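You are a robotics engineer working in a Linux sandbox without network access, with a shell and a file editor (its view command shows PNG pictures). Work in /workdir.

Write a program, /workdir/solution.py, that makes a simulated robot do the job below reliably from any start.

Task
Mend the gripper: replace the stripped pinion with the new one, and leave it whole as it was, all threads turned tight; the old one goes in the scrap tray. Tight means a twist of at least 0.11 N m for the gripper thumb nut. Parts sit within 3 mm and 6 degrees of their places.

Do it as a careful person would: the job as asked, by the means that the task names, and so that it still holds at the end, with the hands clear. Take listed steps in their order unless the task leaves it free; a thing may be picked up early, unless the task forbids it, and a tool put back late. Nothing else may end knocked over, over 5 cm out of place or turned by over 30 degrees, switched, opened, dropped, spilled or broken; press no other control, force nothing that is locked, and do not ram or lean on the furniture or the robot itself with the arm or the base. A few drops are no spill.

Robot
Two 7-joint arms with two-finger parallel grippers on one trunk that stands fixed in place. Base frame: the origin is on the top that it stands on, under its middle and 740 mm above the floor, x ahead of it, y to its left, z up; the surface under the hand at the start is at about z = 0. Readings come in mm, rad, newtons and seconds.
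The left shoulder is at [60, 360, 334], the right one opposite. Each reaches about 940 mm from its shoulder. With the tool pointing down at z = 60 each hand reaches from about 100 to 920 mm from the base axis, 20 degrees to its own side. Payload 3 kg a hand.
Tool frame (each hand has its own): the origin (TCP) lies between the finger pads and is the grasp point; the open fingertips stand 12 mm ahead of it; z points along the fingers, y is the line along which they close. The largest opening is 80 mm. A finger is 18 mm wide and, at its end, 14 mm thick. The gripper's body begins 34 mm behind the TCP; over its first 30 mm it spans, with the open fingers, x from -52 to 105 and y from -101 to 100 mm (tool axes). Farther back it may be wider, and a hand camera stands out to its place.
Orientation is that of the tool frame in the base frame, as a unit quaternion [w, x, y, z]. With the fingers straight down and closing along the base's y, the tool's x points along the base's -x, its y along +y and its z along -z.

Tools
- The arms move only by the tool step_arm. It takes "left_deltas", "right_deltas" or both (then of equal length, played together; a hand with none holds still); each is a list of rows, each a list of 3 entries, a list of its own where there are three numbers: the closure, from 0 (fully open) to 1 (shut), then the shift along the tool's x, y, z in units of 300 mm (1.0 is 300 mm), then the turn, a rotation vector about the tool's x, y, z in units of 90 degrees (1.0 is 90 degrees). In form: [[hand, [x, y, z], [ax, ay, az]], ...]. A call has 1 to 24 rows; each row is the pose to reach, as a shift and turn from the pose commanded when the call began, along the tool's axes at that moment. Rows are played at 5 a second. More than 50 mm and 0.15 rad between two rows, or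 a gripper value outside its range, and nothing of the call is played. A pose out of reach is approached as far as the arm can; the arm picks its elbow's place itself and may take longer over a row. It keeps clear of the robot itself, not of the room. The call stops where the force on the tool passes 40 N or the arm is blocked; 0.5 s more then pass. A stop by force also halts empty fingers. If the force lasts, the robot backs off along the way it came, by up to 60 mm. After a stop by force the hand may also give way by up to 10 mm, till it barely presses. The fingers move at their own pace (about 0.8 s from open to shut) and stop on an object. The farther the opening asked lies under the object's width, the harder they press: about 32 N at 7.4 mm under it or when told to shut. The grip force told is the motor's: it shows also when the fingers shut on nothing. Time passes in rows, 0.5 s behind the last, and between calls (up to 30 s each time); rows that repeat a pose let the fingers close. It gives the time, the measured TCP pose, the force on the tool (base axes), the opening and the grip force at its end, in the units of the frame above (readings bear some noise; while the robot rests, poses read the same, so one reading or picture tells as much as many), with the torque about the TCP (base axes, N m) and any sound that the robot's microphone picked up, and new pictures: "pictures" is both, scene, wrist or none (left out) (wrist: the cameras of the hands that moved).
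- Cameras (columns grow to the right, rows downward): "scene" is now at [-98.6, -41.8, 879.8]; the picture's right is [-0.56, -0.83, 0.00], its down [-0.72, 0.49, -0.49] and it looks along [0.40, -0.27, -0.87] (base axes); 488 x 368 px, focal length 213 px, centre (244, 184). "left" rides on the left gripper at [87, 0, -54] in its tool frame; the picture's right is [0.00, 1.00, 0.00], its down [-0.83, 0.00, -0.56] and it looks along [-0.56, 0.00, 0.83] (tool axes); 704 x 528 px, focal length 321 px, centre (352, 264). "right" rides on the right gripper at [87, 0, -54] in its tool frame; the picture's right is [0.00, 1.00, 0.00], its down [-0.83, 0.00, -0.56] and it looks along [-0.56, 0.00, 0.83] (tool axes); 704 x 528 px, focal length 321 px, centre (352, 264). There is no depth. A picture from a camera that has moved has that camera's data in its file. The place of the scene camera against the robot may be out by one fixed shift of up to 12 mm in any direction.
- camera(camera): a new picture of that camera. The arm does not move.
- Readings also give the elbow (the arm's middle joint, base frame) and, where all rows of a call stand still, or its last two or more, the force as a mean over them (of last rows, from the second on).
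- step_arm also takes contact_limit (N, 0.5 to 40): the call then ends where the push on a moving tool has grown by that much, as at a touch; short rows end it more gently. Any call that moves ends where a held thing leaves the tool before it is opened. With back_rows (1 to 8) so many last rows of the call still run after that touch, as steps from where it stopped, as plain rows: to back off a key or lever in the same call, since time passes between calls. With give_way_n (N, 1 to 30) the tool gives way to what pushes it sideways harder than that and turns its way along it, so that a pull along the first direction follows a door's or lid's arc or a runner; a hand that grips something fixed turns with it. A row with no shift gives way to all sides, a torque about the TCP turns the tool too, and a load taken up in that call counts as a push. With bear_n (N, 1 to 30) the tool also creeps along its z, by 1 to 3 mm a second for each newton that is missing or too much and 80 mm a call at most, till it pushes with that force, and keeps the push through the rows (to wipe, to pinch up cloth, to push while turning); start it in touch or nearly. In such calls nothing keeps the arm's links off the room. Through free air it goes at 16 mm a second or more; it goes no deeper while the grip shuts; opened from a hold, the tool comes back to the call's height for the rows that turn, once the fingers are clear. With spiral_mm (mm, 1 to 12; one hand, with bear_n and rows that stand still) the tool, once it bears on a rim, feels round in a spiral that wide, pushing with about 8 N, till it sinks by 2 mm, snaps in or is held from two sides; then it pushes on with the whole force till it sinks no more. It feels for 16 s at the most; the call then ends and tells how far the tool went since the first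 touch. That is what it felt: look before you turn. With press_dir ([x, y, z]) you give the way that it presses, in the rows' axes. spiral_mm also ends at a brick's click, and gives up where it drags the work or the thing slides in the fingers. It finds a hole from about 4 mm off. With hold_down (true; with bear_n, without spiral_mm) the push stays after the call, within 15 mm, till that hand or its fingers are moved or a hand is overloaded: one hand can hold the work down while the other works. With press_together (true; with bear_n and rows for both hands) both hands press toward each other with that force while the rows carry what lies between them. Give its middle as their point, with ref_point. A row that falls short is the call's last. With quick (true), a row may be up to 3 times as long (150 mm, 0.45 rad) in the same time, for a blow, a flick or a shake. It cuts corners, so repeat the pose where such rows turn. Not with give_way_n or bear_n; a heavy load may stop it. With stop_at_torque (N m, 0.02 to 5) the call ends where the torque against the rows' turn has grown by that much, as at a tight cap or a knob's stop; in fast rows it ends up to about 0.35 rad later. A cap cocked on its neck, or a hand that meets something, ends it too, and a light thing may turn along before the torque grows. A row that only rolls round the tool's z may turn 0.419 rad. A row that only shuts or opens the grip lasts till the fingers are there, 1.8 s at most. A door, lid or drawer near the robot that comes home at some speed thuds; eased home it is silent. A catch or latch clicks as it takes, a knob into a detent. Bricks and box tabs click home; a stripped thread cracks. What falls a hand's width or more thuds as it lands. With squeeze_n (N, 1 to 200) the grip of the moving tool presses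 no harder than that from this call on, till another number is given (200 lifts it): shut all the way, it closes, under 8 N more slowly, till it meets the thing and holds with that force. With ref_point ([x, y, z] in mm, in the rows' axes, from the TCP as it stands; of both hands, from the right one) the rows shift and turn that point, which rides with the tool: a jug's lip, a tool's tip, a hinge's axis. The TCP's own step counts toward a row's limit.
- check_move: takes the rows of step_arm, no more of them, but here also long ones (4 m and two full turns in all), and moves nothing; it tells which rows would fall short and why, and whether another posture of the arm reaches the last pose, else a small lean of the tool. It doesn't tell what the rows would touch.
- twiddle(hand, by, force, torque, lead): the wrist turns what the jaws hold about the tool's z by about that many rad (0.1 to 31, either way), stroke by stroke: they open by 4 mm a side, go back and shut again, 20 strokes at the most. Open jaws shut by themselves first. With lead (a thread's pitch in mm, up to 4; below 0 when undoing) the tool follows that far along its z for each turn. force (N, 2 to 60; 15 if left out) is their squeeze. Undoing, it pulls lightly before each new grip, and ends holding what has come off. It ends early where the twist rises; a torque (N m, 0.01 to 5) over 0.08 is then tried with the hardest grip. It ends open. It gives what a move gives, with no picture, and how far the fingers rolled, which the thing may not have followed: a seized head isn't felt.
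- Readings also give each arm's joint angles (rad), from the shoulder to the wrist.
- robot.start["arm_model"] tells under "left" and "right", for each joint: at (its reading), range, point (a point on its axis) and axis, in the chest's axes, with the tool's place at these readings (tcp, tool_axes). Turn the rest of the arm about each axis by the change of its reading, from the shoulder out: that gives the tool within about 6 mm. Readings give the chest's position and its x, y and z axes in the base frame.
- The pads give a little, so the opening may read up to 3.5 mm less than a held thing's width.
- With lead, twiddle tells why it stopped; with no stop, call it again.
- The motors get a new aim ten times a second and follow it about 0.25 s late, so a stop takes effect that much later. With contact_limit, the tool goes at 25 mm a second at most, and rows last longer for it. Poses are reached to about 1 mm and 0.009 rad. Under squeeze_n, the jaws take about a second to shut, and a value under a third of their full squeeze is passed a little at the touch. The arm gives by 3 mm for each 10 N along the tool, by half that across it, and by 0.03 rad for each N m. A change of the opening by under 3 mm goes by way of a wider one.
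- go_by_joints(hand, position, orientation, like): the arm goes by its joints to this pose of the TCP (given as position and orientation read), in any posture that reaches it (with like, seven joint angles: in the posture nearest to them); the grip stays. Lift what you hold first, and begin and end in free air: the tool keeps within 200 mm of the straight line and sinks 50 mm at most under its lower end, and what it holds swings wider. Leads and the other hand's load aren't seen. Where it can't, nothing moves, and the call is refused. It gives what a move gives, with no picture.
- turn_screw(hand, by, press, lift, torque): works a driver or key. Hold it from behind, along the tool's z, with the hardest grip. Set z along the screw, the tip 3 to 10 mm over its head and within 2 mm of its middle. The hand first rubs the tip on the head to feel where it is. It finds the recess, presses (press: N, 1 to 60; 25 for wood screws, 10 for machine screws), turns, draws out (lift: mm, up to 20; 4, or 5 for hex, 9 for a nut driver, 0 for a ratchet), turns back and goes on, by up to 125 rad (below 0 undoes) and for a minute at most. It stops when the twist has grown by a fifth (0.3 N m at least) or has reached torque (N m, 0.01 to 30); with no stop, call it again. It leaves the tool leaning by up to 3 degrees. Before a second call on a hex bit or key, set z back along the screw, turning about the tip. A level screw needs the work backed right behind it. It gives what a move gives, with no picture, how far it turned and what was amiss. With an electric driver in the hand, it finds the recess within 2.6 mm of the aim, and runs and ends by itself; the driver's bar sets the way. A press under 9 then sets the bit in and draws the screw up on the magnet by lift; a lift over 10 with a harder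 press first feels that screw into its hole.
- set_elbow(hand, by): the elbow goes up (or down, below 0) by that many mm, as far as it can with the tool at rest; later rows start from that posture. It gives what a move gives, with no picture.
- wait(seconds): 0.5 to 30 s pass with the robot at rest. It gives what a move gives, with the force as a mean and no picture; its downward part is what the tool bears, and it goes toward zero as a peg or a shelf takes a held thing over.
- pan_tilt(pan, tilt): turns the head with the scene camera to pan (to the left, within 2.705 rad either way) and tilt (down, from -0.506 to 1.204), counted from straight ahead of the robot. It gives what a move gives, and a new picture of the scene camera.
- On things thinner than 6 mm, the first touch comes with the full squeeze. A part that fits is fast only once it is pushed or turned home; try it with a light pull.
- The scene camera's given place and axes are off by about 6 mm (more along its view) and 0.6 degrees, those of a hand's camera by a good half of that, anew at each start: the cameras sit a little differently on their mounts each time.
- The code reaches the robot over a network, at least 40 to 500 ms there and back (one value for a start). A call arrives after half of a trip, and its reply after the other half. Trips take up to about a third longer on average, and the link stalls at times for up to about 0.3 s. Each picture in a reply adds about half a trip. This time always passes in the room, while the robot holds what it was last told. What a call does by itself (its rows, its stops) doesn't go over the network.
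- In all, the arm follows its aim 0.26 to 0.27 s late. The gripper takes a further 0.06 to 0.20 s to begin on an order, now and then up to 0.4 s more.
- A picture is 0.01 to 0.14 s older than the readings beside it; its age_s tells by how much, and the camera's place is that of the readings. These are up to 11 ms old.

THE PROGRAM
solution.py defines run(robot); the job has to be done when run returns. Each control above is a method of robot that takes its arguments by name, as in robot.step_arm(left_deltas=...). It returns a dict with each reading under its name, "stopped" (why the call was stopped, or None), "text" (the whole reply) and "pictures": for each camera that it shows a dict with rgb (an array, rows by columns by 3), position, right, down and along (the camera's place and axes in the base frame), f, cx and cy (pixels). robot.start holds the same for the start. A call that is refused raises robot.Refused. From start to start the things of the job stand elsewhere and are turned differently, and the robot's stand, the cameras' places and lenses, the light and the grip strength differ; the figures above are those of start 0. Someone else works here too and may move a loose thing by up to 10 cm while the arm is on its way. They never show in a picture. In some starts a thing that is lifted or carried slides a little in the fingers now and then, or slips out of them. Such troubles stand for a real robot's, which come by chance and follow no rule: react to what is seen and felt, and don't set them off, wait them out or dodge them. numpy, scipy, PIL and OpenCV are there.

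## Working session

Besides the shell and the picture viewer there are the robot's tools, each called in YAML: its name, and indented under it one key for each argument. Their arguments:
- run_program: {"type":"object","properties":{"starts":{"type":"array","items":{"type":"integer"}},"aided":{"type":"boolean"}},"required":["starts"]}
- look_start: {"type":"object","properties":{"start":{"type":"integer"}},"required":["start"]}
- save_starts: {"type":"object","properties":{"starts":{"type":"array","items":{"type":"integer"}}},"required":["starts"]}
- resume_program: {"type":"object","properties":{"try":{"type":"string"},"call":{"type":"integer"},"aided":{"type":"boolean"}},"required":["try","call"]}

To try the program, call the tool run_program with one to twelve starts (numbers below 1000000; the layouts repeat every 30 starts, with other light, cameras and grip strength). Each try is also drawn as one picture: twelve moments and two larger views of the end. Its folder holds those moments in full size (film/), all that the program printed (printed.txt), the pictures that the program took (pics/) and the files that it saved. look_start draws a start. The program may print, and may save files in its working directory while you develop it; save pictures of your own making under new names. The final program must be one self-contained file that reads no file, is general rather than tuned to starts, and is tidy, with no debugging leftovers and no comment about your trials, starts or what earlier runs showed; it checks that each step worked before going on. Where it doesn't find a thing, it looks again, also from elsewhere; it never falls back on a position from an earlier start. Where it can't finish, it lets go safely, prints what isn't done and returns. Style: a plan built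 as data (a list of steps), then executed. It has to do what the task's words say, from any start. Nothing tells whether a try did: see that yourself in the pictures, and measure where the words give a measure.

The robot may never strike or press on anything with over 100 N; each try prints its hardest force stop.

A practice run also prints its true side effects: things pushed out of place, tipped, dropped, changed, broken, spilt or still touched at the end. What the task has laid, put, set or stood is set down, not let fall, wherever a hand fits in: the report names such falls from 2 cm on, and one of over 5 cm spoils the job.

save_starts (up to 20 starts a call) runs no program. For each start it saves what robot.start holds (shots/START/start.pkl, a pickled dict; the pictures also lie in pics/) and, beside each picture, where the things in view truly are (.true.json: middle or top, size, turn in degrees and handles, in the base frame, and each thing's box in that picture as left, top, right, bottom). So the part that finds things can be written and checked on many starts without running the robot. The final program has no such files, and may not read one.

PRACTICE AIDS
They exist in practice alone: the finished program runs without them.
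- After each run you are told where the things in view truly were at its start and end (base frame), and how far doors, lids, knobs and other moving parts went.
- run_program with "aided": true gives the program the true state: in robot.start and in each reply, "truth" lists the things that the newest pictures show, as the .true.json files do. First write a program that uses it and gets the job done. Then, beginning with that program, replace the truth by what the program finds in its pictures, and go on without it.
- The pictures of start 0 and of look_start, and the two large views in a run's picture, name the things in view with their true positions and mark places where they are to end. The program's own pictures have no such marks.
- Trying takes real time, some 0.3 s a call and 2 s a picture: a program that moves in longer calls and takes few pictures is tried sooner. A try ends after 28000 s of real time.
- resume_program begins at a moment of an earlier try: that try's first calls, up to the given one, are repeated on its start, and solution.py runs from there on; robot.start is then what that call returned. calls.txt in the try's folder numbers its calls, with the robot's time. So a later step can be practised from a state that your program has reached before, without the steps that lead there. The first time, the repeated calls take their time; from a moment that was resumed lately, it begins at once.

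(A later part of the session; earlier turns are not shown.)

```bash
cd /workdir/dev; sed -n 278,700p src/d_job.py
```

```text
    def find(self, thing):
        """Look for a thing till it is found and measured."""
        last, thing.known = thing.pose, False
        if isinstance(thing, Part):
            if any(self.examine(thing, rough[:3, 3]) for rough in chain([last], self.search(thing))):
                return
            if thing is self.old and self.examine(thing, self.housing.pose[:3, 3], OLD_PINION_AMONG_RACKS):
                return
        else:
            for rough in self.search(thing):
                thing.pose = flat(*rough[:3, 3], heading(last) + wrap(heading(rough) - heading(last), PI))
                if self.track(thing, self.look_at(rough[:3, 3], 170)):
                    return
                thing.pose = last
        raise Fault(f'the {thing.name} is not to be found')

    def locate(self, part):
        """Find a loose part unless its pose is known, with the other hand's camera if need be."""
        if not (part.known or part.fitted or part is self.hand.load):
            try:
                self.find(part)
            except Fault:
                self.use(self.other_hand())
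                self.find(part)

    def examine(self, part, point, looks=None):
        """Look from several sides for a loose part near the point, and measure how it lies. Tells whether it is there."""
        shape, views, point = looks or part.shape, [], point * (1, 1, 0)
        taken = [carry(self.housing.pose @ other.seat if other.fitted else other.pose, shape.middle)
                 for other in self.parts if other.shape is shape and other is not part]
        for turns in ((0, 1.1, -1.1), (-2.3 * self.hand.outward,)):
            views += self.views_of(point, [(100, turn) for turn in turns])
            if len(views) > 1 and (match := recognise(views, shape, point, taken)):
                break
        else:
            return False
        pose = match.pose
        if apart(pose, frame(point)) > 50:
            return self.examine(part, pose[:3, 3])
        if apart(pose, self.housing.pose) < 130:
            any(self.track(self.housing, view) for view in views)
        if tilt(pose) < 0.1 and abs(pose[2, 3]) < 2.5:
            pose = fit(views, shape, flat(*pose[:2, 3], 0, heading(pose)), ON_LEVEL).pose
        offset = inv(self.housing.pose @ part.seat) @ pose
        part.fitted = (norm(offset[:2, 3]) < 2.5 and offset[2, 3] < 2.5 and tilt(offset) < 0.1
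                       and (part is not self.bridge or abs(wrap(heading(offset), PI)) < 0.06))
        part.move_to(pose)
        part.known = True
        return True

    def approach(self, thing, goals, opening=None, **options):
        """Hover over the best of the tool poses that `goals` gives for the thing, and look once more.

        Gives that pose, set right by what was seen, and the view; None if no pose is within reach.
        """
        confirmed = False
        for _ in range(4):
            before = thing.pose
            goal = self.choose(goals(), opening or self.hand.held, **options)
            if goal is None and self.hand.swivel() > 0.7 and not self.hand.load:
                self.retreat()
                goal = self.choose(goals(), opening, **options)
            if goal is None:
                return None, None
            self.travel(self.hover(goal), opening)
            view = self.hand.look()
            if not (self.track(thing, view) or confirmed):
                self.find(thing)
                confirmed = apart(before, thing.pose) < 3
            elif alike(before, thing.pose, 10, 0.3):
                return thing.pose @ inv(before) @ goal, view
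        raise Fault(f'the {thing.name} does not stay in its place')

    def approach_housing(self, goals, opening=None, **options):
        goal, view = self.approach(self.housing, goals, opening, without=[self.housing], **options)
        if goal is None:
            self.worker = self.hand if self.hand.load else self.other_hand()
            raise Fault('the hand cannot reach into the housing')
        return goal, view

    # ---- Handling parts

    def descend(self, goal, last=32):
        """Bring the open fingers down round a part, feeling their way for the last stretch."""
        hand = self.hand
        near = drawn_back(goal, last)
        hand.go(near, pace=25)
        hand.settle(near)
        if not hand.go(hand.aim @ inv(near) @ goal, pace=5, contact_limit=5):
            hand.settle(goal)
        elif not alike(hand.pose, goal, 1.5, 0.03):
            raise Fault('the fingers met something on their way down')

    def grasp(self, part, pose, goal, width=None):
        self.descend(goal, 42 if part.fitted else 32)
        self.hand.close_on(part, width)
        self.lift(part, pose)

    def lift(self, part, pose):
        """Raise the part that the fingers have closed on; off the housing, with a feel for whether it catches."""
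        hand = self.hand
        hand.load, hand.hold = part, inv(hand.pose) @ pose
        # The fingers have squared the part up and centred it.
        _, side, axis = hand.hold[:3, :3].T
        across = max(side, axis, key=lambda way: abs(way[1])) if part is self.bridge else np.eye(3)[1] - axis[1] * axis
        hand.hold = frame(turn=np.cross(across, (0, np.sign(across[1]), 0))) @ hand.hold
        hand.hold[1, 3] -= carry(hand.hold, part.shape.middle)[1]
        start, housing = hand.aim, self.housing.pose
        if apart(start, housing) < 100:
            x, _, z = carry(inv(housing) @ pose, part.shape.middle)
            from_under_jaw = frame(-4 * np.sign(x) * (10 < abs(x) < 42 and z > 35) * housing[:3, 0])
            steps = [raised(from_under_jaw @ start, height) for height in (8, part.lead_in + 4)]
            if hand.follow(hand.line(start, steps[0], 4) + hand.line(*steps, 4), contact_limit=2.5):
                hand.go(start, pace=3, contact_limit=5)
                self.let_go()
                raise Fault(f'the {part.name} does not come out')
        if part.fitted:
            part.fitted, part.handle = False, inv(hand.hold)
        self.rise()

    def rise(self):
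        self.hand.go(self.hover(self.hand.aim), pace=15)

    def let_go(self):
        hand = self.hand
        part, hand.load = hand.load, None
        part.pose = hand.pose @ hand.hold
        hand.follow([hand.aim] * 2, max(part.opening, hand.held + 8))
        self.rise()

    def check_hold(self, view):
        """See how the load sits in the fingers; it may have slid."""
        hand = self.hand
        match = fit([view], hand.load.shape, hand.pose @ hand.hold, hand.load.play, axes=hand.pose)
        if match.quality > 0.7 * hand.load.shape.fair:
            hand.hold = inv(hand.pose) @ match.pose

    def between_jaws(self, part, goals):
        """Leave out the tool poses whose fingers would meet the jaws."""
        return [goal for goal in goals if part not in (self.old, self.new)
                or abs(wrap(heading(goal) - heading(self.housing.pose), PI)) < 0.7]

    def take_out(self, part):
        """Lift a part off its seat, holding it on the side toward which it will leave."""
        def goals():
            return self.between_jaws(part, part.handles(self.housing.pose @ part.seat))

        spot = next(self.spots(part, self.hand), self.housing.pose)
        goal, _ = self.approach_housing(goals, part.opening, cost=lambda goal: 0.6 * apart(goal, spot))
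        self.grasp(part, self.housing.pose @ part.seat, goal)

    def untried(self, goals):
        return [goal for goal in goals if not any(alike(goal, bad, 8, 0.3) for bad in self.bad_grips)]

    def pick_up(self, part):
        """Pick up a loose part, by its usual grip if it stands free and upright. Tells whether the hand reaches it."""
        def usual():
            return self.untried(part.handles(part.pose, (0, 0.25, -0.25))) if tilt(part.pose) < 0.1 else []

        def awkward():
            tools = [part.pose @ turn @ frame(turn=(roll, 0, 0)) @ pointing((0, 0, 0), 0, pitch) @ flat(0, 0, 0, skew)
                     for turn, roll, skew in product(part.turns(), section.rolls, skews)
                     for pitch in np.arange(-21, 21) * 0.15 if abs(pitch) <= section.slant]
            offsets = [(aside, 0, -depth) for aside in section.asides for depth in ((10,) if aside else (9, 11.5, 13.5))]
            return self.untried(frame(part.pose[:3, :3] @ middle) @ tool @ frame(offset) for tool in tools
                                if tool[2, 2] < -0.69 for middle in section.middles for offset in offsets)

        def insecurity(goal):
            depth = norm(carry(part.pose, section.middles) - goal[:3, 3], axis=1).min()
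            slant = tilt(inv(part.pose) @ goal @ pointing((0, 0, 0), 0))
            return 5 * depth + 190 * abs(slant - abs(section.rolls[0]))

        if part is self.hand.load:
            return True
        self.locate(part)
        width = part.width
        goal, _ = self.approach(part, usual, part.opening + 4, without=[part], like=part.as_before(part.pose))
        for skews, section in product(((0,), (0.4, -0.4)), part.sections):
            if goal is None:
                width = section.width
                opening = 1.15 * width + 7 + 22 * max(skews)
                goal, _ = self.approach(part, awkward, opening, without=[part], margin=1.5, cost=insecurity)
        if goal is not None:
            self.bad_grips.append(goal)
            part.known = False
            self.grasp(part, part.pose, goal, width)
            self.bad_grips.clear()
        return goal is not None

    def held_square(self):
        """Tells whether the load is held by its usual grip."""
        hand = self.hand
        return any(alike(inv(hand.hold), handle, 3, 0.05) for handle in hand.load.handles(np.eye(4)))

    def lower(self, goal):
        """Lower the load till it touches, and let go of it if that is at about the level expected."""
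        hand = self.hand
        touched = (hand.go(raised(goal, 10), pace=5, contact_limit=4)
                   or hand.go(raised(goal, -12), pace=2.5, contact_limit=2.5))
        if not touched or hand.pose[2, 3] > goal[2, 3] + (8 if self.held_square() else 16):
            hand.go(self.hover(goal), pace=15)
            raise Fault(f'the {hand.load.name} did not come to rest')
        self.let_go()

    def spots(self, part, receiver):
        """Bare places for a part, the handiest first."""
        cells, room = self.bench.cells[::3, ::3].reshape(-1, 3), self.bench.room[::3, ::3].ravel()
        need = max(part.shape.radius + 12, 42)

        def distance(point):
            return norm(cells[:, :2] - point[:2], axis=1)

        free = (room >= need) & (cells[:, 0] > 140)
        for pose, radius in [(self.housing.pose, 100), (self.tray.pose, 80), *((pose, 10) for pose in self.bad_spots),
                             *((other.pose, other.shape.radius + 15) for other in self.loose())]:
            free &= distance(pose[:, 3]) >= radius + need
        cost = distance(self.housing.pose[:, 3]) + 0.5 * distance(self.hand.aim[:, 3]) + 2 * np.maximum(80 - room, 0)
        for hand in self.hands:
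            cost += 10 * np.maximum(340 - distance(hand.shoulder), 0)
            cost += (10 if hand in (self.hand, receiver) else 1) * np.maximum(distance(hand.shoulder) - 720, 0)
        for _ in range(12):
            if free.any():
                spot = cells[np.where(free, cost, np.inf).argmin()]
                free &= distance(spot) > 35
                yield flat(*spot)

    def put_down(self, receiver=None):
        """Stand the load on a bare place of the bench, as nearly upright as the hand can lean."""
        hand, part = self.hand, self.hand.load
        length, _, axis = hand.hold[:3, :3].T
        upright = np.arctan(length[2] / length[0]) if part is self.bridge else np.arctan2(axis[0], -axis[2])
        pitches = dict.fromkeys(np.clip(upright, -0.45 * share, 0.75 * share) for share in (1, 0.7, 0))
        for pitch, spot in product(pitches, self.spots(part, receiver or self.worker)):
            goal = self.choose([hand.standing(spot, yaw, pitch) for yaw in np.arange(16) * PI / 8], hand.held + 12, margin=15)
            if goal is not None:
                self.travel(self.hover(goal))
                self.check_hold(hand.look())
                self.bad_spots.append(spot)
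                self.lower(hand.standing(spot, heading(goal), pitch))
                self.bad_spots.pop()
                part.known = False
                if abs(axis[1]) > 0.7:
                    self.topple(part)
                elif tilt(part.pose) < 0.06:
                    part.pose = flat(*part.pose[:2, 3], 0, heading(part.pose))
                    part.known = self.track(part, hand.look())
                return
        raise Fault(f'there is no room for the {part.name}')

    def topple(self, part):
        """Tip over a part that has just been stood on its edge, with a fingertip at its top."""
        x, y, z = carry(part.pose, part.shape.middle)
        beside = pointing((x, y, 2 * z + 5), heading(self.hand.aim))
        for pose in (raised(beside, 25), beside, beside @ frame((0, 36, 0))):
            self.hand.go(pose, 50, pace=5, contact_limit=5)
        self.rise()

    def other_hand(self):
        return self.hands[self.hand is self.hands[0]]

    def seize(self, part):
        """Pick up a loose part with the hand that is at work, or else with the other one."""
        self.locate(part)
        if part is self.bridge and part is not self.hand.load and self.under_pad(part):
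            part.known = False
            self.make_room()
        if not self.pick_up(part):
            self.use(self.other_hand())
            if not self.pick_up(part):
                if apart(part.pose, self.housing.pose) < 85:
                    part.known = False
                    self.make_room()
                raise Fault(f'the {part.name} cannot be picked up')

    def fetch(self, part):
        """Get a loose part into the working hand, held square. The other hand may have to bring it."""
        for _ in range(6):
            self.seize(part)
            if self.held_square() and tilt(part.pose) < 0.01 and self.hand is self.worker:
                return
            if tilt(part.pose) < 0.01:
                self.bad_spots.append(part.pose)
            self.put_down()
            self.use(self.worker)
        raise Fault(f'the {part.name} cannot be stood upright')

    def put_in(self, part):
        """Lower the held part onto its seat, feeling round for it if it does not go in at once."""
        hand = self.hand

        def upright(turn):
            seat = self.housing.pose @ part.seat @ turn
            tool = pointing((0, 0, 0), heading(seat @ inv(hand.hold)))
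            return frame(seat[:3, 3] - carry(tool, hand.hold[:3, 3])) @ tool

        def short():
            return (hand.pose @ hand.hold)[2, 3] - part.seat[2, 3]

        for width in (1.0, 1.6, 2.4):
            goal, view = self.approach_housing(lambda: self.between_jaws(part, map(upright, part.turns())),
                                               like=part.as_before(self.housing.pose @ part.seat))
            self.check_hold(view)
            if tilt(hand.hold @ pointing((0, 0, 0), 0)) > 0.07:
                raise Fault(f'the {part.name} has tipped in the fingers')
            goal = min(map(upright, part.turns()), key=lambda tool: norm(rotvec(inv(goal) @ tool)))
            above = raised(goal, part.lead_in + 5)
            hand.go(above, pace=15)
            hand.settle(above)
            hand.go(raised(hand.aim, -part.lead_in - 9), pace=2.5, contact_limit=3)
            for _ in range(3):
                if short() > 2:
                    hand.rub(goal, width, part.twist * np.sqrt(width))
            if short() <= 3.2:
                self.let_go()
                part.fitted = True
                return
            hand.go(raised(hand.aim, above[2, 3] - hand.aim[2, 3]), pace=3)
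            hand.go(self.hover(goal), pace=15)
        raise Fault(f'the {part.name} does not go onto its seat')

    def check_seat(self, part, view):
        """How high the view shows the part over its seat; None if it does not show it there."""
        seat = self.housing.pose @ part.seat
        freedom = (0.3, 0.3, 6, 0, 0, 0.1 if part.shape.period else 0)
        match = best([fit([view], part.shape, raised(seat, dz), freedom) for dz in (-4, 2)])
        return match.pose[2, 3] - seat[2, 3] if match.good else None

    def housing_views(self):
        """Views from over the housing's middle: along the bridge, and then at more and more of a slant to it."""
        def goals():
            return [self.housing.pose @ pointing((0, 0, HOVER), yaw + side) for yaw in slants for side in (PI / 2, -PI / 2)]

        for slants in ((0, 0.3, -0.3), (0.5,), (-0.5,), (0.9, -0.9), (1.5,)):
            goal, view = self.approach(self.housing, goals, Hand.OPEN, without=[self.housing])
            if goal is not None:
                yield view

    # ---- Jaws

    def jaw_places(self):
        """How far out each jaw stands on its track."""
        places = [None, None]
        for view in self.housing_views():
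            for k, jaw in enumerate(self.jaws):
                track = self.housing.pose @ jaw.seat
                matches = [fit([view], JAW, track @ frame((x, 0, 0)), (3, 0.5, 0, 0, 0, 0), NEAR[1:], track)
                           for x in (0, -3, 3, -6, 6, -10, 10, 14)]
                matches = [match for match in matches if match.good and view.share(PAD, match.pose) > PAD.fair]
                if matches and places[k] is None:
                    places[k] = (inv(track) @ best(matches).pose)[0, 3]
            if None not in places:
                self.places = np.array(places)
                return self.places
        raise Fault('the jaws are not to be made out')

    def shift_jaw(self, k, by):
        """Slide a jaw outward by so much. Tells whether the hand reaches it."""
        hand, jaw = self.hand, self.jaws[k]

        def goals():
            return self.untried(self.housing.pose @ jaw.seat @ pointing((41 + self.places[k], 0, JAW_TOP - 3), yaw, pitch)
                                for yaw in (0, PI) for pitch in (0, 0.2, -0.2))

        goal, _ = self.approach(self.housing, goals, jaw.opening, without=[self.housing])
        if goal is None:
            return False
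        self.bad_grips.append(goal)
        self.descend(goal, 20)
        hand.close_on(jaw)
        move = frame(by * (self.housing.pose @ jaw.seat)[:3, 0])
        end = move @ hand.pose
        hand.go(move @ hand.aim, pace=1.5)
        hand.settle(end)
        hand.go(opening=jaw.opening)
        self.rise()
        self.bad_grips.pop()
        return True

    def under_pad(self, part):
        """Tells whether the part lies so close to a jaw that it would lift it by its pad."""
        x, y, z = carry(inv(self.housing.pose) @ part.pose, part.shape.points).T
        return self.places.mean() < SPREAD / 2 and ((abs(abs(x) - 38) < 6) & (abs(y) < 12) & (z > 40) & (z < 75)).any()

    def make_room(self):
        """Slide the jaws apart, to get at a part between them; or back, if they are apart already."""
        self.use(self.worker)
        aim = SPREAD if self.jaw_places().mean() < SPREAD / 2 else 0
        for k in (0, 1):
            if abs(aim - self.places[k]) > 3 and self.shift_jaw(k, aim - self.places[k]):
                self.jaw_places()

    # ---- The housing's place

    def roomiest(self):
        """The pose near its own in which the housing leaves the hand most room at the nuts."""
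        hand, tops = self.hand, self.obstacles([self.housing])
        near = tops[norm(tops[:, :2] - self.home[:2, 3], axis=1) < 150, :2]

        def cost(pose):
            nuts = [carry(pose @ nut.seat, (0, 0, 12)) for nut in self.nuts]
            cramped = sum(max(250 - arm.polar(nut)[0], 0) for arm in self.hands for nut in nuts)
            stretched = sum(max(hand.polar(nut)[0] - 730, 0) for nut in nuts)
            hindered = sum(hand.clearance(pointing(nut, hand.easy_yaw(nut) + yaw), 31, tops) < 12
                           for nut in nuts for yaw in np.arange(-6, 7) * 0.4)
            gap = norm(carry(pose, HOUSING_TOPS)[:, None, :2] - near, axis=2).min(initial=20)
            return cramped + stretched + 6 * hindered - 5 * gap + 0.6 * apart(pose, self.home)

        return min((flat(x, y, 0) @ self.home for x, y in [(0, 0), *circle(20)[::2], *circle(40)]), key=cost)

    def slide_housing(self, place):
        """Slide the housing over the bench by its bridge. Tells whether the hand reaches that."""
        hand, bridge, housing = self.hand, self.bridge, self.housing

        def goals():
            handles = zip(*(bridge.handles(raised(pose @ bridge.seat, 1.5)) for pose in (housing.pose, place)))
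            return self.untried(start for start, end in handles if self.choose([end], bridge.opening, [housing]) is not None)

        goal, _ = self.approach(housing, goals, bridge.opening, without=[housing])
        if goal is None:
            return False
        self.bad_grips.append(goal)
        self.descend(goal, 42)
        hand.close_on(bridge)
```

```bash
cd /workdir/dev; cat src/a_geometry.py src/b_vision.py
```

```text
"""Mend the gripper on the bench: put the new pinion in place of the stripped one.

The hand cameras find the things by colour and measure them by fitting their outlines.
Lengths are in mm and angles in rad; a pose is a 4 x 4 matrix in the base frame.
"""
from dataclasses import dataclass
from functools import cache
from itertools import chain, islice, product

import cv2
import numpy as np
from numpy.linalg import inv, norm
from scipy import ndimage
from scipy.optimize import least_squares
from scipy.spatial.transform import Rotation

PI = np.pi


class Fault(Exception):
    """A step has not worked out; it may be tried again."""


class Halt(Fault):
    """The arm has stopped short of its aim."""


# ---------------------------------------------------------------- Poses

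def frame(position=(0, 0, 0), turn=(0, 0, 0)):
    pose = np.eye(4)
    pose[:3, :3] = Rotation.from_rotvec(turn).as_matrix()
    pose[:3, 3] = position
    return pose


def flat(x, y, z, yaw=0.0):
    return frame((x, y, z), (0, 0, yaw))


def pointing(position, yaw, pitch=0.0):
    """A tool that points down; at yaw 0 its camera is on the robot's side."""
    return flat(*position, yaw) @ frame(turn=(0, PI + pitch, 0))


def raised(pose, by):
    return frame((0, 0, by)) @ pose


def drawn_back(tool, by):
    return tool @ frame((0, 0, -by))


def carry(pose, points):
    return np.asarray(points, float) @ pose[:3, :3].T + pose[:3, 3]


def heading(pose):
    return np.arctan2(-pose[0, 1], pose[1, 1])


def tilt(pose):
    return np.arccos(np.clip(pose[2, 2], -1, 1))


def rotvec(pose):
    return Rotation.from_matrix(pose[:3, :3]).as_rotvec()


def apart(a, b):
    return norm(a[:2, 3] - b[:2, 3])


def alike(a, b, shift, turn):
    return norm(a[:3, 3] - b[:3, 3]) < shift and norm(rotvec(inv(a) @ b)) < turn


def wrap(angle, period=2 * PI):
    return (angle + period / 2) % period - period / 2


# ---------------------------------------------------------------- Shapes

def circle(radius, x=0.0):
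    angles = np.arange(24) * PI / 12
    return np.c_[x + radius * np.cos(angles), radius * np.sin(angles)]


def oblong(half_x, half_y, corner=0.0, x=0.0, y=0.0):
    arc = np.linspace(0, PI / 2, 5) if corner else np.zeros(1)
    return np.vstack([np.c_[x + sx * (half_x - corner) + corner * np.cos(arc + k * PI / 2),
                            y + sy * (half_y - corner) + corner * np.sin(arc + k * PI / 2)]
                      for k, (sx, sy) in enumerate(((1, 1), (-1, 1), (-1, -1), (1, -1)))])


def ring(outline, z):
    return np.c_[outline, np.full(len(outline), z)]


def prism(outline, low, high, upper=None):
    return np.stack([ring(outline, low), ring(outline if upper is None else upper, high)])


def sides(corners):
    return list(zip(corners, np.roll(corners, 1, 0)))


def along_edges(edges, spacing):
    """Points along the edges, and the edges' direction at each."""
    points, tangents = [], []
    for a, b in edges:
        n = int(np.ceil(norm(b - a) / spacing))
        points += [a + (b - a) * (i + 0.5) / n for i in range(n)]
        tangents += [(b - a) / norm(b - a)] * n
    return np.array(points), np.array(tangents)


class Shape:
    """A thing's looks: convex solids of one colour, with bores through them and sharp rims on them.

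    It looks the same again after a turn by `period` (0: round). `fair` is the share of its
    outline that a picture has to bear out.
    """

    def __init__(self, colour, solids, period, fair, spacing, bores=(), rims=()):
        self.colour, self.solids, self.bores, self.period, self.fair = colour, solids, bores, period, fair
        self.edges = along_edges([edge for low, high in [*solids, *bores]
                                  for edge in [*zip(low, high), *sides(low), *sides(high)]], spacing)
        self.rims = along_edges([edge for rim in rims for edge in sides(rim)], spacing) if rims else None
        self.points = self.edges[0]
        self.height = self.points[:, 2].max()
        self.middle = np.array([0, 0, self.height / 2])
        self.radius = norm(self.points[:, :2], axis=1).max()
        self.yaws = np.arange(0, period, PI / 12) if period else [0.0]


TOOTH = np.array([[12.2, -2.05], [14.5, -1.85], [17.3, -0.65], [17.3, 0.65], [14.5, 1.85], [12.2, 2.05]])
GEAR = [prism(circle(12.8), 1, 9.5), prism(circle(7.9), 9.5, 23), prism(circle(7.9), 23, 24.1, circle(6.8)),
        *(carry(flat(0, 0, 0, k * PI / 6), prism(TOOTH, 1, 9.5)) for k in range(12))]
NEW_PINION = Shape('orange', GEAR, PI / 6, 0.55, 1.2)
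OLD_PINION = Shape('grey', GEAR, PI / 6, 0.4, 1.2)
OLD_PINION_AMONG_RACKS = Shape('dim', GEAR, PI / 6, 0.15, 1.2)
NUT = Shape('yellow', [prism(circle(7), 0, 5.5), prism(circle(11.85), 5.5, 15.2),
                       prism(circle(11.85), 15.2, 15.9, circle(11.1))], 0, 0.42, 1.5)
BRIDGE = Shape('black', [prism(oblong(50, 14, 6), 0.3, 7.7)], PI, 0.4, 2,
               bores=[prism(circle(radius, x), 0.3, 7.7) for radius, x in ((3.5, -40), (8.3, 0), (3.5, 40))])
HOUSING = Shape('blue', [prism(oblong(69.6, 30.5), 0.2, 47), prism(oblong(11.6, 49.5), 0.2, 47)], PI, 0.33, 3,
                rims=[ring(oblong(69.8, 30.6), 47), ring(oblong(66, 25.4), 47)])
JAW = Shape('white', [prism(oblong(4, 9, x=42), 93.5, 94)], 2 * PI, 0.42, 1)
PAD = Shape('black', [prism(oblong(1, 6, x=36.5), 76, 91)], 2 * PI, 0.5, 3)
TRAY = Shape('red', [prism(oblong(60, 45, 10), 0, 24)], PI, 0.25, 3)


# ---------------------------------------------------------------- Seeing

def sample(image, pixels, order=1):
    return ndimage.map_coordinates(image, [pixels[..., 1], pixels[..., 0]], order=order)


def morph(mask, operation, size):
    kernel = cv2.getStructuringElement(cv2.MORPH_ELLIPSE, (int(size) | 1,) * 2)
    return cv2.morphologyEx(mask.astype(np.uint8), operation, kernel) > 0


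def patches(mask, least):
    """The connected patches of a mask that have at least so many pixels."""
    count, labels, stats, _ = cv2.connectedComponentsWithStats(mask.astype(np.uint8))
    return [labels == k for k in range(1, count) if stats[k, cv2.CC_STAT_AREA] >= least]


class View:
    """One picture with its camera. Tints are taken against the bench's wood, which cancels the light."""
    FINE = 3

    def __init__(self, picture, mount, fingers):
        axes = Rotation.from_matrix(np.c_[picture['right'], picture['down'], picture['along']])
        self.given = frame(picture['position'], axes.as_rotvec())
        self.pose = self.given @ mount
        self.f, self.centre = picture['f'], np.array([picture['cx'], picture['cy']]) - 0.5
        self.rgb = picture['rgb'].astype(np.float32)
        self.size = self.rgb.shape[:2]
        self.clear = self.draw(fingers, fine=1) == 0
        log = np.log(cv2.GaussianBlur(self.rgb, (0, 0), 0.8) + 6)
        tints = np.stack([log[..., 0] - log[..., 1], log[..., 1] - log[..., 2], log[..., 1]])
        woody = (abs(tints[0] - 0.23) < 0.12) & (abs(tints[1] - 0.38) < 0.2)
        if not woody.any():
            raise Fault('the bench is not in the picture')
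        red, warm, self.light = tints - np.median(tints[:, woody], 1)[:, None, None]
        cool = -red - warm
        tests = {'yellow': [(warm - 0.25) / 0.12, (0.25 - red) / 0.1],
                 'orange': [(red - 0.24) / 0.1, (warm + 0.02) / 0.08],
                 'red': [(red - 0.42) / 0.15, (0.02 - warm) / 0.08],
                 'blue': [(cool - np.clip(cool, 0.3, 0.8)) / 0.2],
                 'grey': [(cool - 0.2) / 0.1, (0.8 - cool) / 0.15],
                 'dim': [(cool - 0.2) / 0.1, (0.8 - cool) / 0.15, -self.light / 0.12],
                 'black': [(cool - 0.2) / 0.1, (0.8 - cool) / 0.15, (-0.5 - self.light) / 0.2],
                 'white': [(cool - 0.15) / 0.1, (self.light + 0.45) / 0.2],
                 'wood': [(0.13 - abs(red)) / 0.05, (0.15 - abs(cool)) / 0.05 + 2 * (cool < 0)]}
        self.colours = {name: np.clip(np.min(test, 0), -1, 1) * self.clear for name, test in tests.items()}

    def project(self, points, camera=None):
        rays = carry(inv(self.pose if camera is None else camera), points)
        return self.centre + self.f * rays[..., :2] / np.maximum(rays[..., 2:], 1)

    def ray(self, pixel):
        ray = self.pose[:3, :3] @ np.r_[(pixel - self.centre) / self.f, 1]
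        return ray / norm(ray)

    def on_level(self, pixel, z):
        ray = self.ray(pixel)
        return self.pose[:3, 3] + ray * (z - self.pose[2, 3]) / min(ray[2], -1e-3)

    def draw(self, solids, bores=(), fine=FINE):
        """The mask of what the solids cover, at `fine` times the picture's size."""
        def hull(points):
            pixels = (self.project(points.reshape(-1, 3)) + 0.5) * fine - 0.5
            return cv2.convexHull(np.clip(pixels, -1e4, 1e4).astype(np.float32))

        mask = np.zeros(np.multiply(self.size, fine), np.uint8)
        for solid in solids:
            cv2.fillConvexPoly(mask, np.int32(np.round(hull(solid))), 1)
        for low, high in bores:
            area, through = cv2.intersectConvexConvex(hull(low), hull(high))
            if area > 0:
                cv2.fillConvexPoly(mask, np.int32(np.round(through)), 0)
        return mask

    def cover(self, shape, pose):
        return (self.draw([carry(pose, solid) for solid in shape.solids], fine=1) > 0) & self.clear

    def share(self, shape, pose):
        """How much of what the shape would cover here has its colour."""
        cover = self.cover(shape, pose)
        return (cover & (self.colours[shape.colour] > 0)).sum() / max(cover.sum(), 1)

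    def sightings(self, shape):
        """(likeness, rough pose) of the patches on the bench that could be the shape, the best first."""
        by_wood = morph(morph(self.colours['wood'] > 0, cv2.MORPH_OPEN, 5), cv2.MORPH_DILATE, 11)
        mask = np.zeros(self.size, bool)
        for patch in patches(self.colours[shape.colour] > 0, 25):
            if by_wood[morph(patch, cv2.MORPH_GRADIENT, 3)].mean() > 0.15:
                mask |= patch
        found = []
        for group in patches(morph(mask, cv2.MORPH_DILATE, 0.7 * shape.radius * self.f / self.pose[2, 3]), 60):
            hull = cv2.convexHull(cv2.findNonZero(np.uint8(group & mask)))
            patch = cv2.fillConvexPoly(np.zeros(self.size, np.uint8), hull, 1) > 0
            x, y, _ = self.on_level(np.array(ndimage.center_of_mass(patch))[::-1], shape.height / 2)
            poses = [flat(x, y, 0, yaw) for yaw in shape.yaws]
            likeness = [(cover & patch).sum() / (cover | patch).sum() for cover in (self.cover(shape, p) for p in poses)]
            if max(likeness) > 0.35:
                found.append((max(likeness), poses[np.argmax(likeness)]))
        return sorted(found, key=lambda sighting: -sighting[0])

    def outline(self, shape, pose, reach):
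        """Seek the picture's edges within `reach` pixels of the shape's outline.

        Gives the shape's points that have an edge, their normals in the picture, where the edges
        lie along these, and how many points were tried.
        """
        on_rims = shape.rims is not None and reach <= 3
        points, tangents = shape.rims if on_rims else shape.edges
        at = self.project(carry(pose, points))
        along = self.project(carry(pose, points + 0.1 * tangents)) - at
        normal = along[:, ::-1] * (1, -1) / (norm(along, axis=1)[:, None] + 1e-9)
        keep = sample(self.clear, at, 0)
        if not on_rims:
            mask = self.draw([carry(pose, s) for s in shape.solids], [carry(pose, b) for b in shape.bores])
            inner, outer = (sample(mask, (at + s * normal + 0.5) * self.FINE - 0.5, 0).astype(int) for s in (-0.4, 0.4))
            keep &= inner != outer
            normal *= (inner - outer)[:, None]
        points, at, normal = points[keep], at[keep], normal[keep]

        steps = np.arange(-reach - 2, reach + 2.01, 0.25)
        across = at[:, None] + steps[:, None] * normal[:, None]
        colour = sample(self.colours[shape.colour], across)
        slope = sum(ndimage.gaussian_filter1d(sample(self.rgb[..., c], across), 2.5, order=1) ** 2 for c in range(3))
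        shifts, middle = steps[8:-8], slope[:, 8:-8]
        if on_rims:
            peak = (middle >= slope[:, 7:-9]) & (middle > slope[:, 9:-7]) & (middle > 1)
            score = peak * middle ** 0.5 * np.exp(-(shifts / reach) ** 2) * (colour.max(1, keepdims=True) > 0)
        else:
            total = np.cumsum(colour, 1)
            inside, outside = (total[:, 8:-8] - total[:, :-16]) / 8, (total[:, 8:-8] - total[:, 16:]) / 8
            score = (np.minimum(inside, outside) > 0.1) * (inside + outside + 0.5 - 0.5 * abs(shifts) / reach)
        rough = shifts[score.argmax(1)]
        weight = slope ** 2 * np.exp(-((steps - rough[:, None]) / (0.8 if on_rims else 1.5)) ** 4) + 1e-30
        place = (at * normal).sum(1) + weight @ steps / weight.sum(1)
        found = score.max(1) > 0
        return points[found], normal[found], place[found], len(points)


@dataclass
class Match:
    pose: np.ndarray
    quality: float
    good: bool
    mount: np.ndarray


ON_LEVEL = (10, 10, 0, 0, 0, 0.2)
ANY_WAY = (10, 10, 10, 0.3, 0.3, 0.3)
NEAR, WIDE = (12, 6, 3, 2, 2), (40, 25, 12, 6, 4, 3, 2, 2)


def fit(views, shape, pose, freedom, reaches=NEAR, axes=None, calibrate=False):
    """Move the shape till its outline lies on the edges in the views.

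    `freedom` is the likely shift and turn along `axes` (the base's, if none are given).
    With `calibrate`, the camera's seat on the hand is fitted along with it.
    """
    axes = frame(pose[:3, 3]) if axes is None else axes
    spread = np.r_[freedom, np.array([4, 4, 4, 0.006, 0.006, 0.006]) * calibrate]
    free = np.flatnonzero(spread)

    def unpack(x):
        move = np.zeros(12)
        move[free] = x * spread[free]
        return axes @ frame(move[:3], move[3:6]) @ inv(axes) @ pose, frame(move[6:9], move[9:])

    def cameras(mount):
        return [view.given @ mount if calibrate else view.pose for view in views]

    def misfit(x):
        moved, mount = unpack(x)
        return np.concatenate([(view.project(carry(moved, points), camera) * normal).sum(1) - place
                               for view, camera, (points, normal, place, _) in zip(views, cameras(mount), edges)])

    def cost(x, scale):
        error = misfit(x)
        return np.r_[error / (1 + (error / scale) ** 2) ** 0.25 / 1.5, x]

    x = np.zeros(len(free))
    for reach in reaches:
        edges = [view.outline(shape, unpack(x)[0], reach) for view in views]
        x = least_squares(cost, x, max_nfev=12, args=(0.25 * reach,)).x
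        for view, camera in zip(views, cameras(unpack(x)[1])):
            view.pose = camera
    quality = (abs(misfit(x)) < 1.2).sum() / max(sum(edge[3] for edge in edges), 20)
    return Match(unpack(x)[0], quality, quality >= shape.fair, unpack(x)[1])


def best(matches):
    return max(matches, key=lambda match: match.quality)


def stances(shape):
    """Poses about its middle that cover the ways in which a shape may lie."""
    leans = (0.25, 0.5, 0.85, PI / 2) + (() if shape is BRIDGE else (2.2, 2.7))
    tips = [(0, 0), *product(leans, np.arange(8) * PI / 4)] + ([] if shape is BRIDGE else [(PI, 0)])
    return [flat(0, 0, 0, toward) @ frame(turn=(0, lean, 0)) @ flat(0, 0, -shape.height / 2, spin - toward)
            for lean, toward in tips for spin in shape.yaws]


def guesses(views, shape, centre, taken):
    """Poses round the centre, and off the taken points, at which the views show the shape's colour; the likeliest first."""
    step = 2.5
    cells = np.moveaxis(np.mgrid[-150:150:step, -150:150:step, -10:110:step], 0, -1) + (*centre[:2], 0)
    votes = np.mean([sample(view.colours[shape.colour], view.project(cells)) for view in views], 0)
    dense = ndimage.gaussian_filter(votes, 2)[::2, ::2, ::2]
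    middles = cells[::2, ::2, ::2]
    keep = (dense > -0.2) & (norm(middles[..., :2] - centre[:2], axis=-1) < 115) & (abs(middles[..., 2] - 45) < 43)
    for point in taken:
        keep &= norm((middles - point) * (1, 1, 0.5), axis=-1) > 17
    middles = middles[keep][np.argsort(-dense[keep])[:1500]]

    outline = shape.points[::len(shape.points) // 60] - shape.middle
    core, halo = (shape.middle + outline * (1 + by / abs(outline).max(0)) for by in (-1.5, 6))
    options = []
    for stance in stances(shape) if len(middles) else ():
        def vote(points):
            spots = np.round((middles[:, None] + carry(stance, points) - cells[0, 0, 0]) / step).astype(int)
            return votes.ravel()[np.ravel_multi_index(np.moveaxis(spots, -1, 0), votes.shape, mode='clip')].mean(1)

        sunk = np.maximum(-3 - middles[:, 2] - carry(stance, shape.points)[:, 2].min(), 0)
        score = vote(core) - 0.5 * vote(halo) - 0.1 * sunk - 0.05 * min(tilt(stance), 1)
        options += [(score[k], frame(middles[k]) @ stance) for k in np.argsort(-score)[:4]]
    given = []
    for _, pose in sorted(options, key=lambda option: -option[0]):
        if not any(alike(pose, other, 12, 0.45) for other in given):
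            given.append(pose)
            yield pose


def recognise(views, shape, centre, taken):
    """The best match for a part that lies any way up near the centre; None if there is no good one."""
    def settle(guess):
        match = fit(views, shape, guess, ANY_WAY, axes=frame(carry(guess, shape.middle)))
        lowest = carry(match.pose, shape.points)[:, 2].min()
        match.quality -= 0.1 * max(-1.5 - lowest, 0) + 0.04 * min(tilt(match.pose), 1) + 0.03 * (lowest > 3)
        return match

    matches = sorted(map(settle, islice(guesses(views, shape, centre, taken), 20)), key=lambda match: -match.quality)
    over = frame(2 * shape.points.mean(0), (PI, 0, 0))
    matches += [settle(match.pose @ over) for match in matches[:6] if shape is not BRIDGE]
    matches = [match for match in matches if match.quality >= shape.fair
               and all(norm(carry(match.pose, shape.middle) - point) > 12 for point in taken)]
    return best(matches) if matches else None


class Bench:
    """A map from the overview: where the bench is bare, and the tops of what stands on it and of the wall behind it."""
    CELL = 5
    LEAFLET_SLOPE, LEAFLET_TOP, CLUTTER_TOP = 1.9, 280, 75

    def __init__(self, views, housing):
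        self.cells = np.moveaxis(np.mgrid[100:750:self.CELL, -750:750:self.CELL, :1], 0, -1)[:, :, 0].astype(float)
        seen, wood, taken, white, dull = np.zeros((5, *self.cells.shape[:2]), bool)
        for view in views:
            pixels = view.project(self.cells)
            edges = ndimage.gaussian_gradient_magnitude(cv2.medianBlur(view.light, 5), 1.5)
            plain = (view.colours['wood'] > 0) & (edges < 0.045)
            seen |= sample(view.clear, pixels, 0)
            wood |= sample(morph(plain, cv2.MORPH_OPEN, 5), pixels, 0)
            taken |= sample(morph(view.clear & ~plain, cv2.MORPH_DILATE, 3), pixels, 0)
            beside = view.draw([carry(housing, prism(circle(75), 0, 110))], fine=1) == 0
            white |= sample(view.colours['white'] * beside, pixels) > 0
            dull |= sample(view.colours['grey'], pixels) > 0
        self.room = ndimage.distance_transform_edt(np.pad(seen & ~taken, 1))[1:-1, 1:-1] * self.CELL

        ahead = self.cells[..., 0] > 220
        clutter = morph(dull, cv2.MORPH_OPEN, 5) & ahead & (norm(self.cells - housing[:3, 3], axis=2) > 230)
        sheets = morph(ndimage.binary_fill_holes(morph(white & ahead, cv2.MORPH_CLOSE, 3)), cv2.MORPH_OPEN, 9)
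        behind = np.cumsum(sum(patches(sheets, 600), np.zeros_like(seen)), 0) > 0
        behind = ndimage.grey_closing(behind, size=(1, 31))
        ramp = np.minimum(np.cumsum(behind, 0) * self.CELL * self.LEAFLET_SLOPE, self.LEAFLET_TOP)
        heights = np.maximum(ndimage.maximum_filter1d(ramp, 7, axis=1), clutter * ~behind * self.CLUTTER_TOP)
        far_edge = self.cells[wood.sum(1) > 20][-1, ::2, :2]
        wall = [ring(far_edge - (10, 0), z) for z in (100, 250, 400, 550)]
        self.tops = np.vstack([np.dstack([self.cells[..., :2], heights])[heights > 0], *wall])

    @staticmethod
    def holds(pose):
        return 60 < pose[0, 3] < 750 and abs(pose[1, 3]) < 720
```

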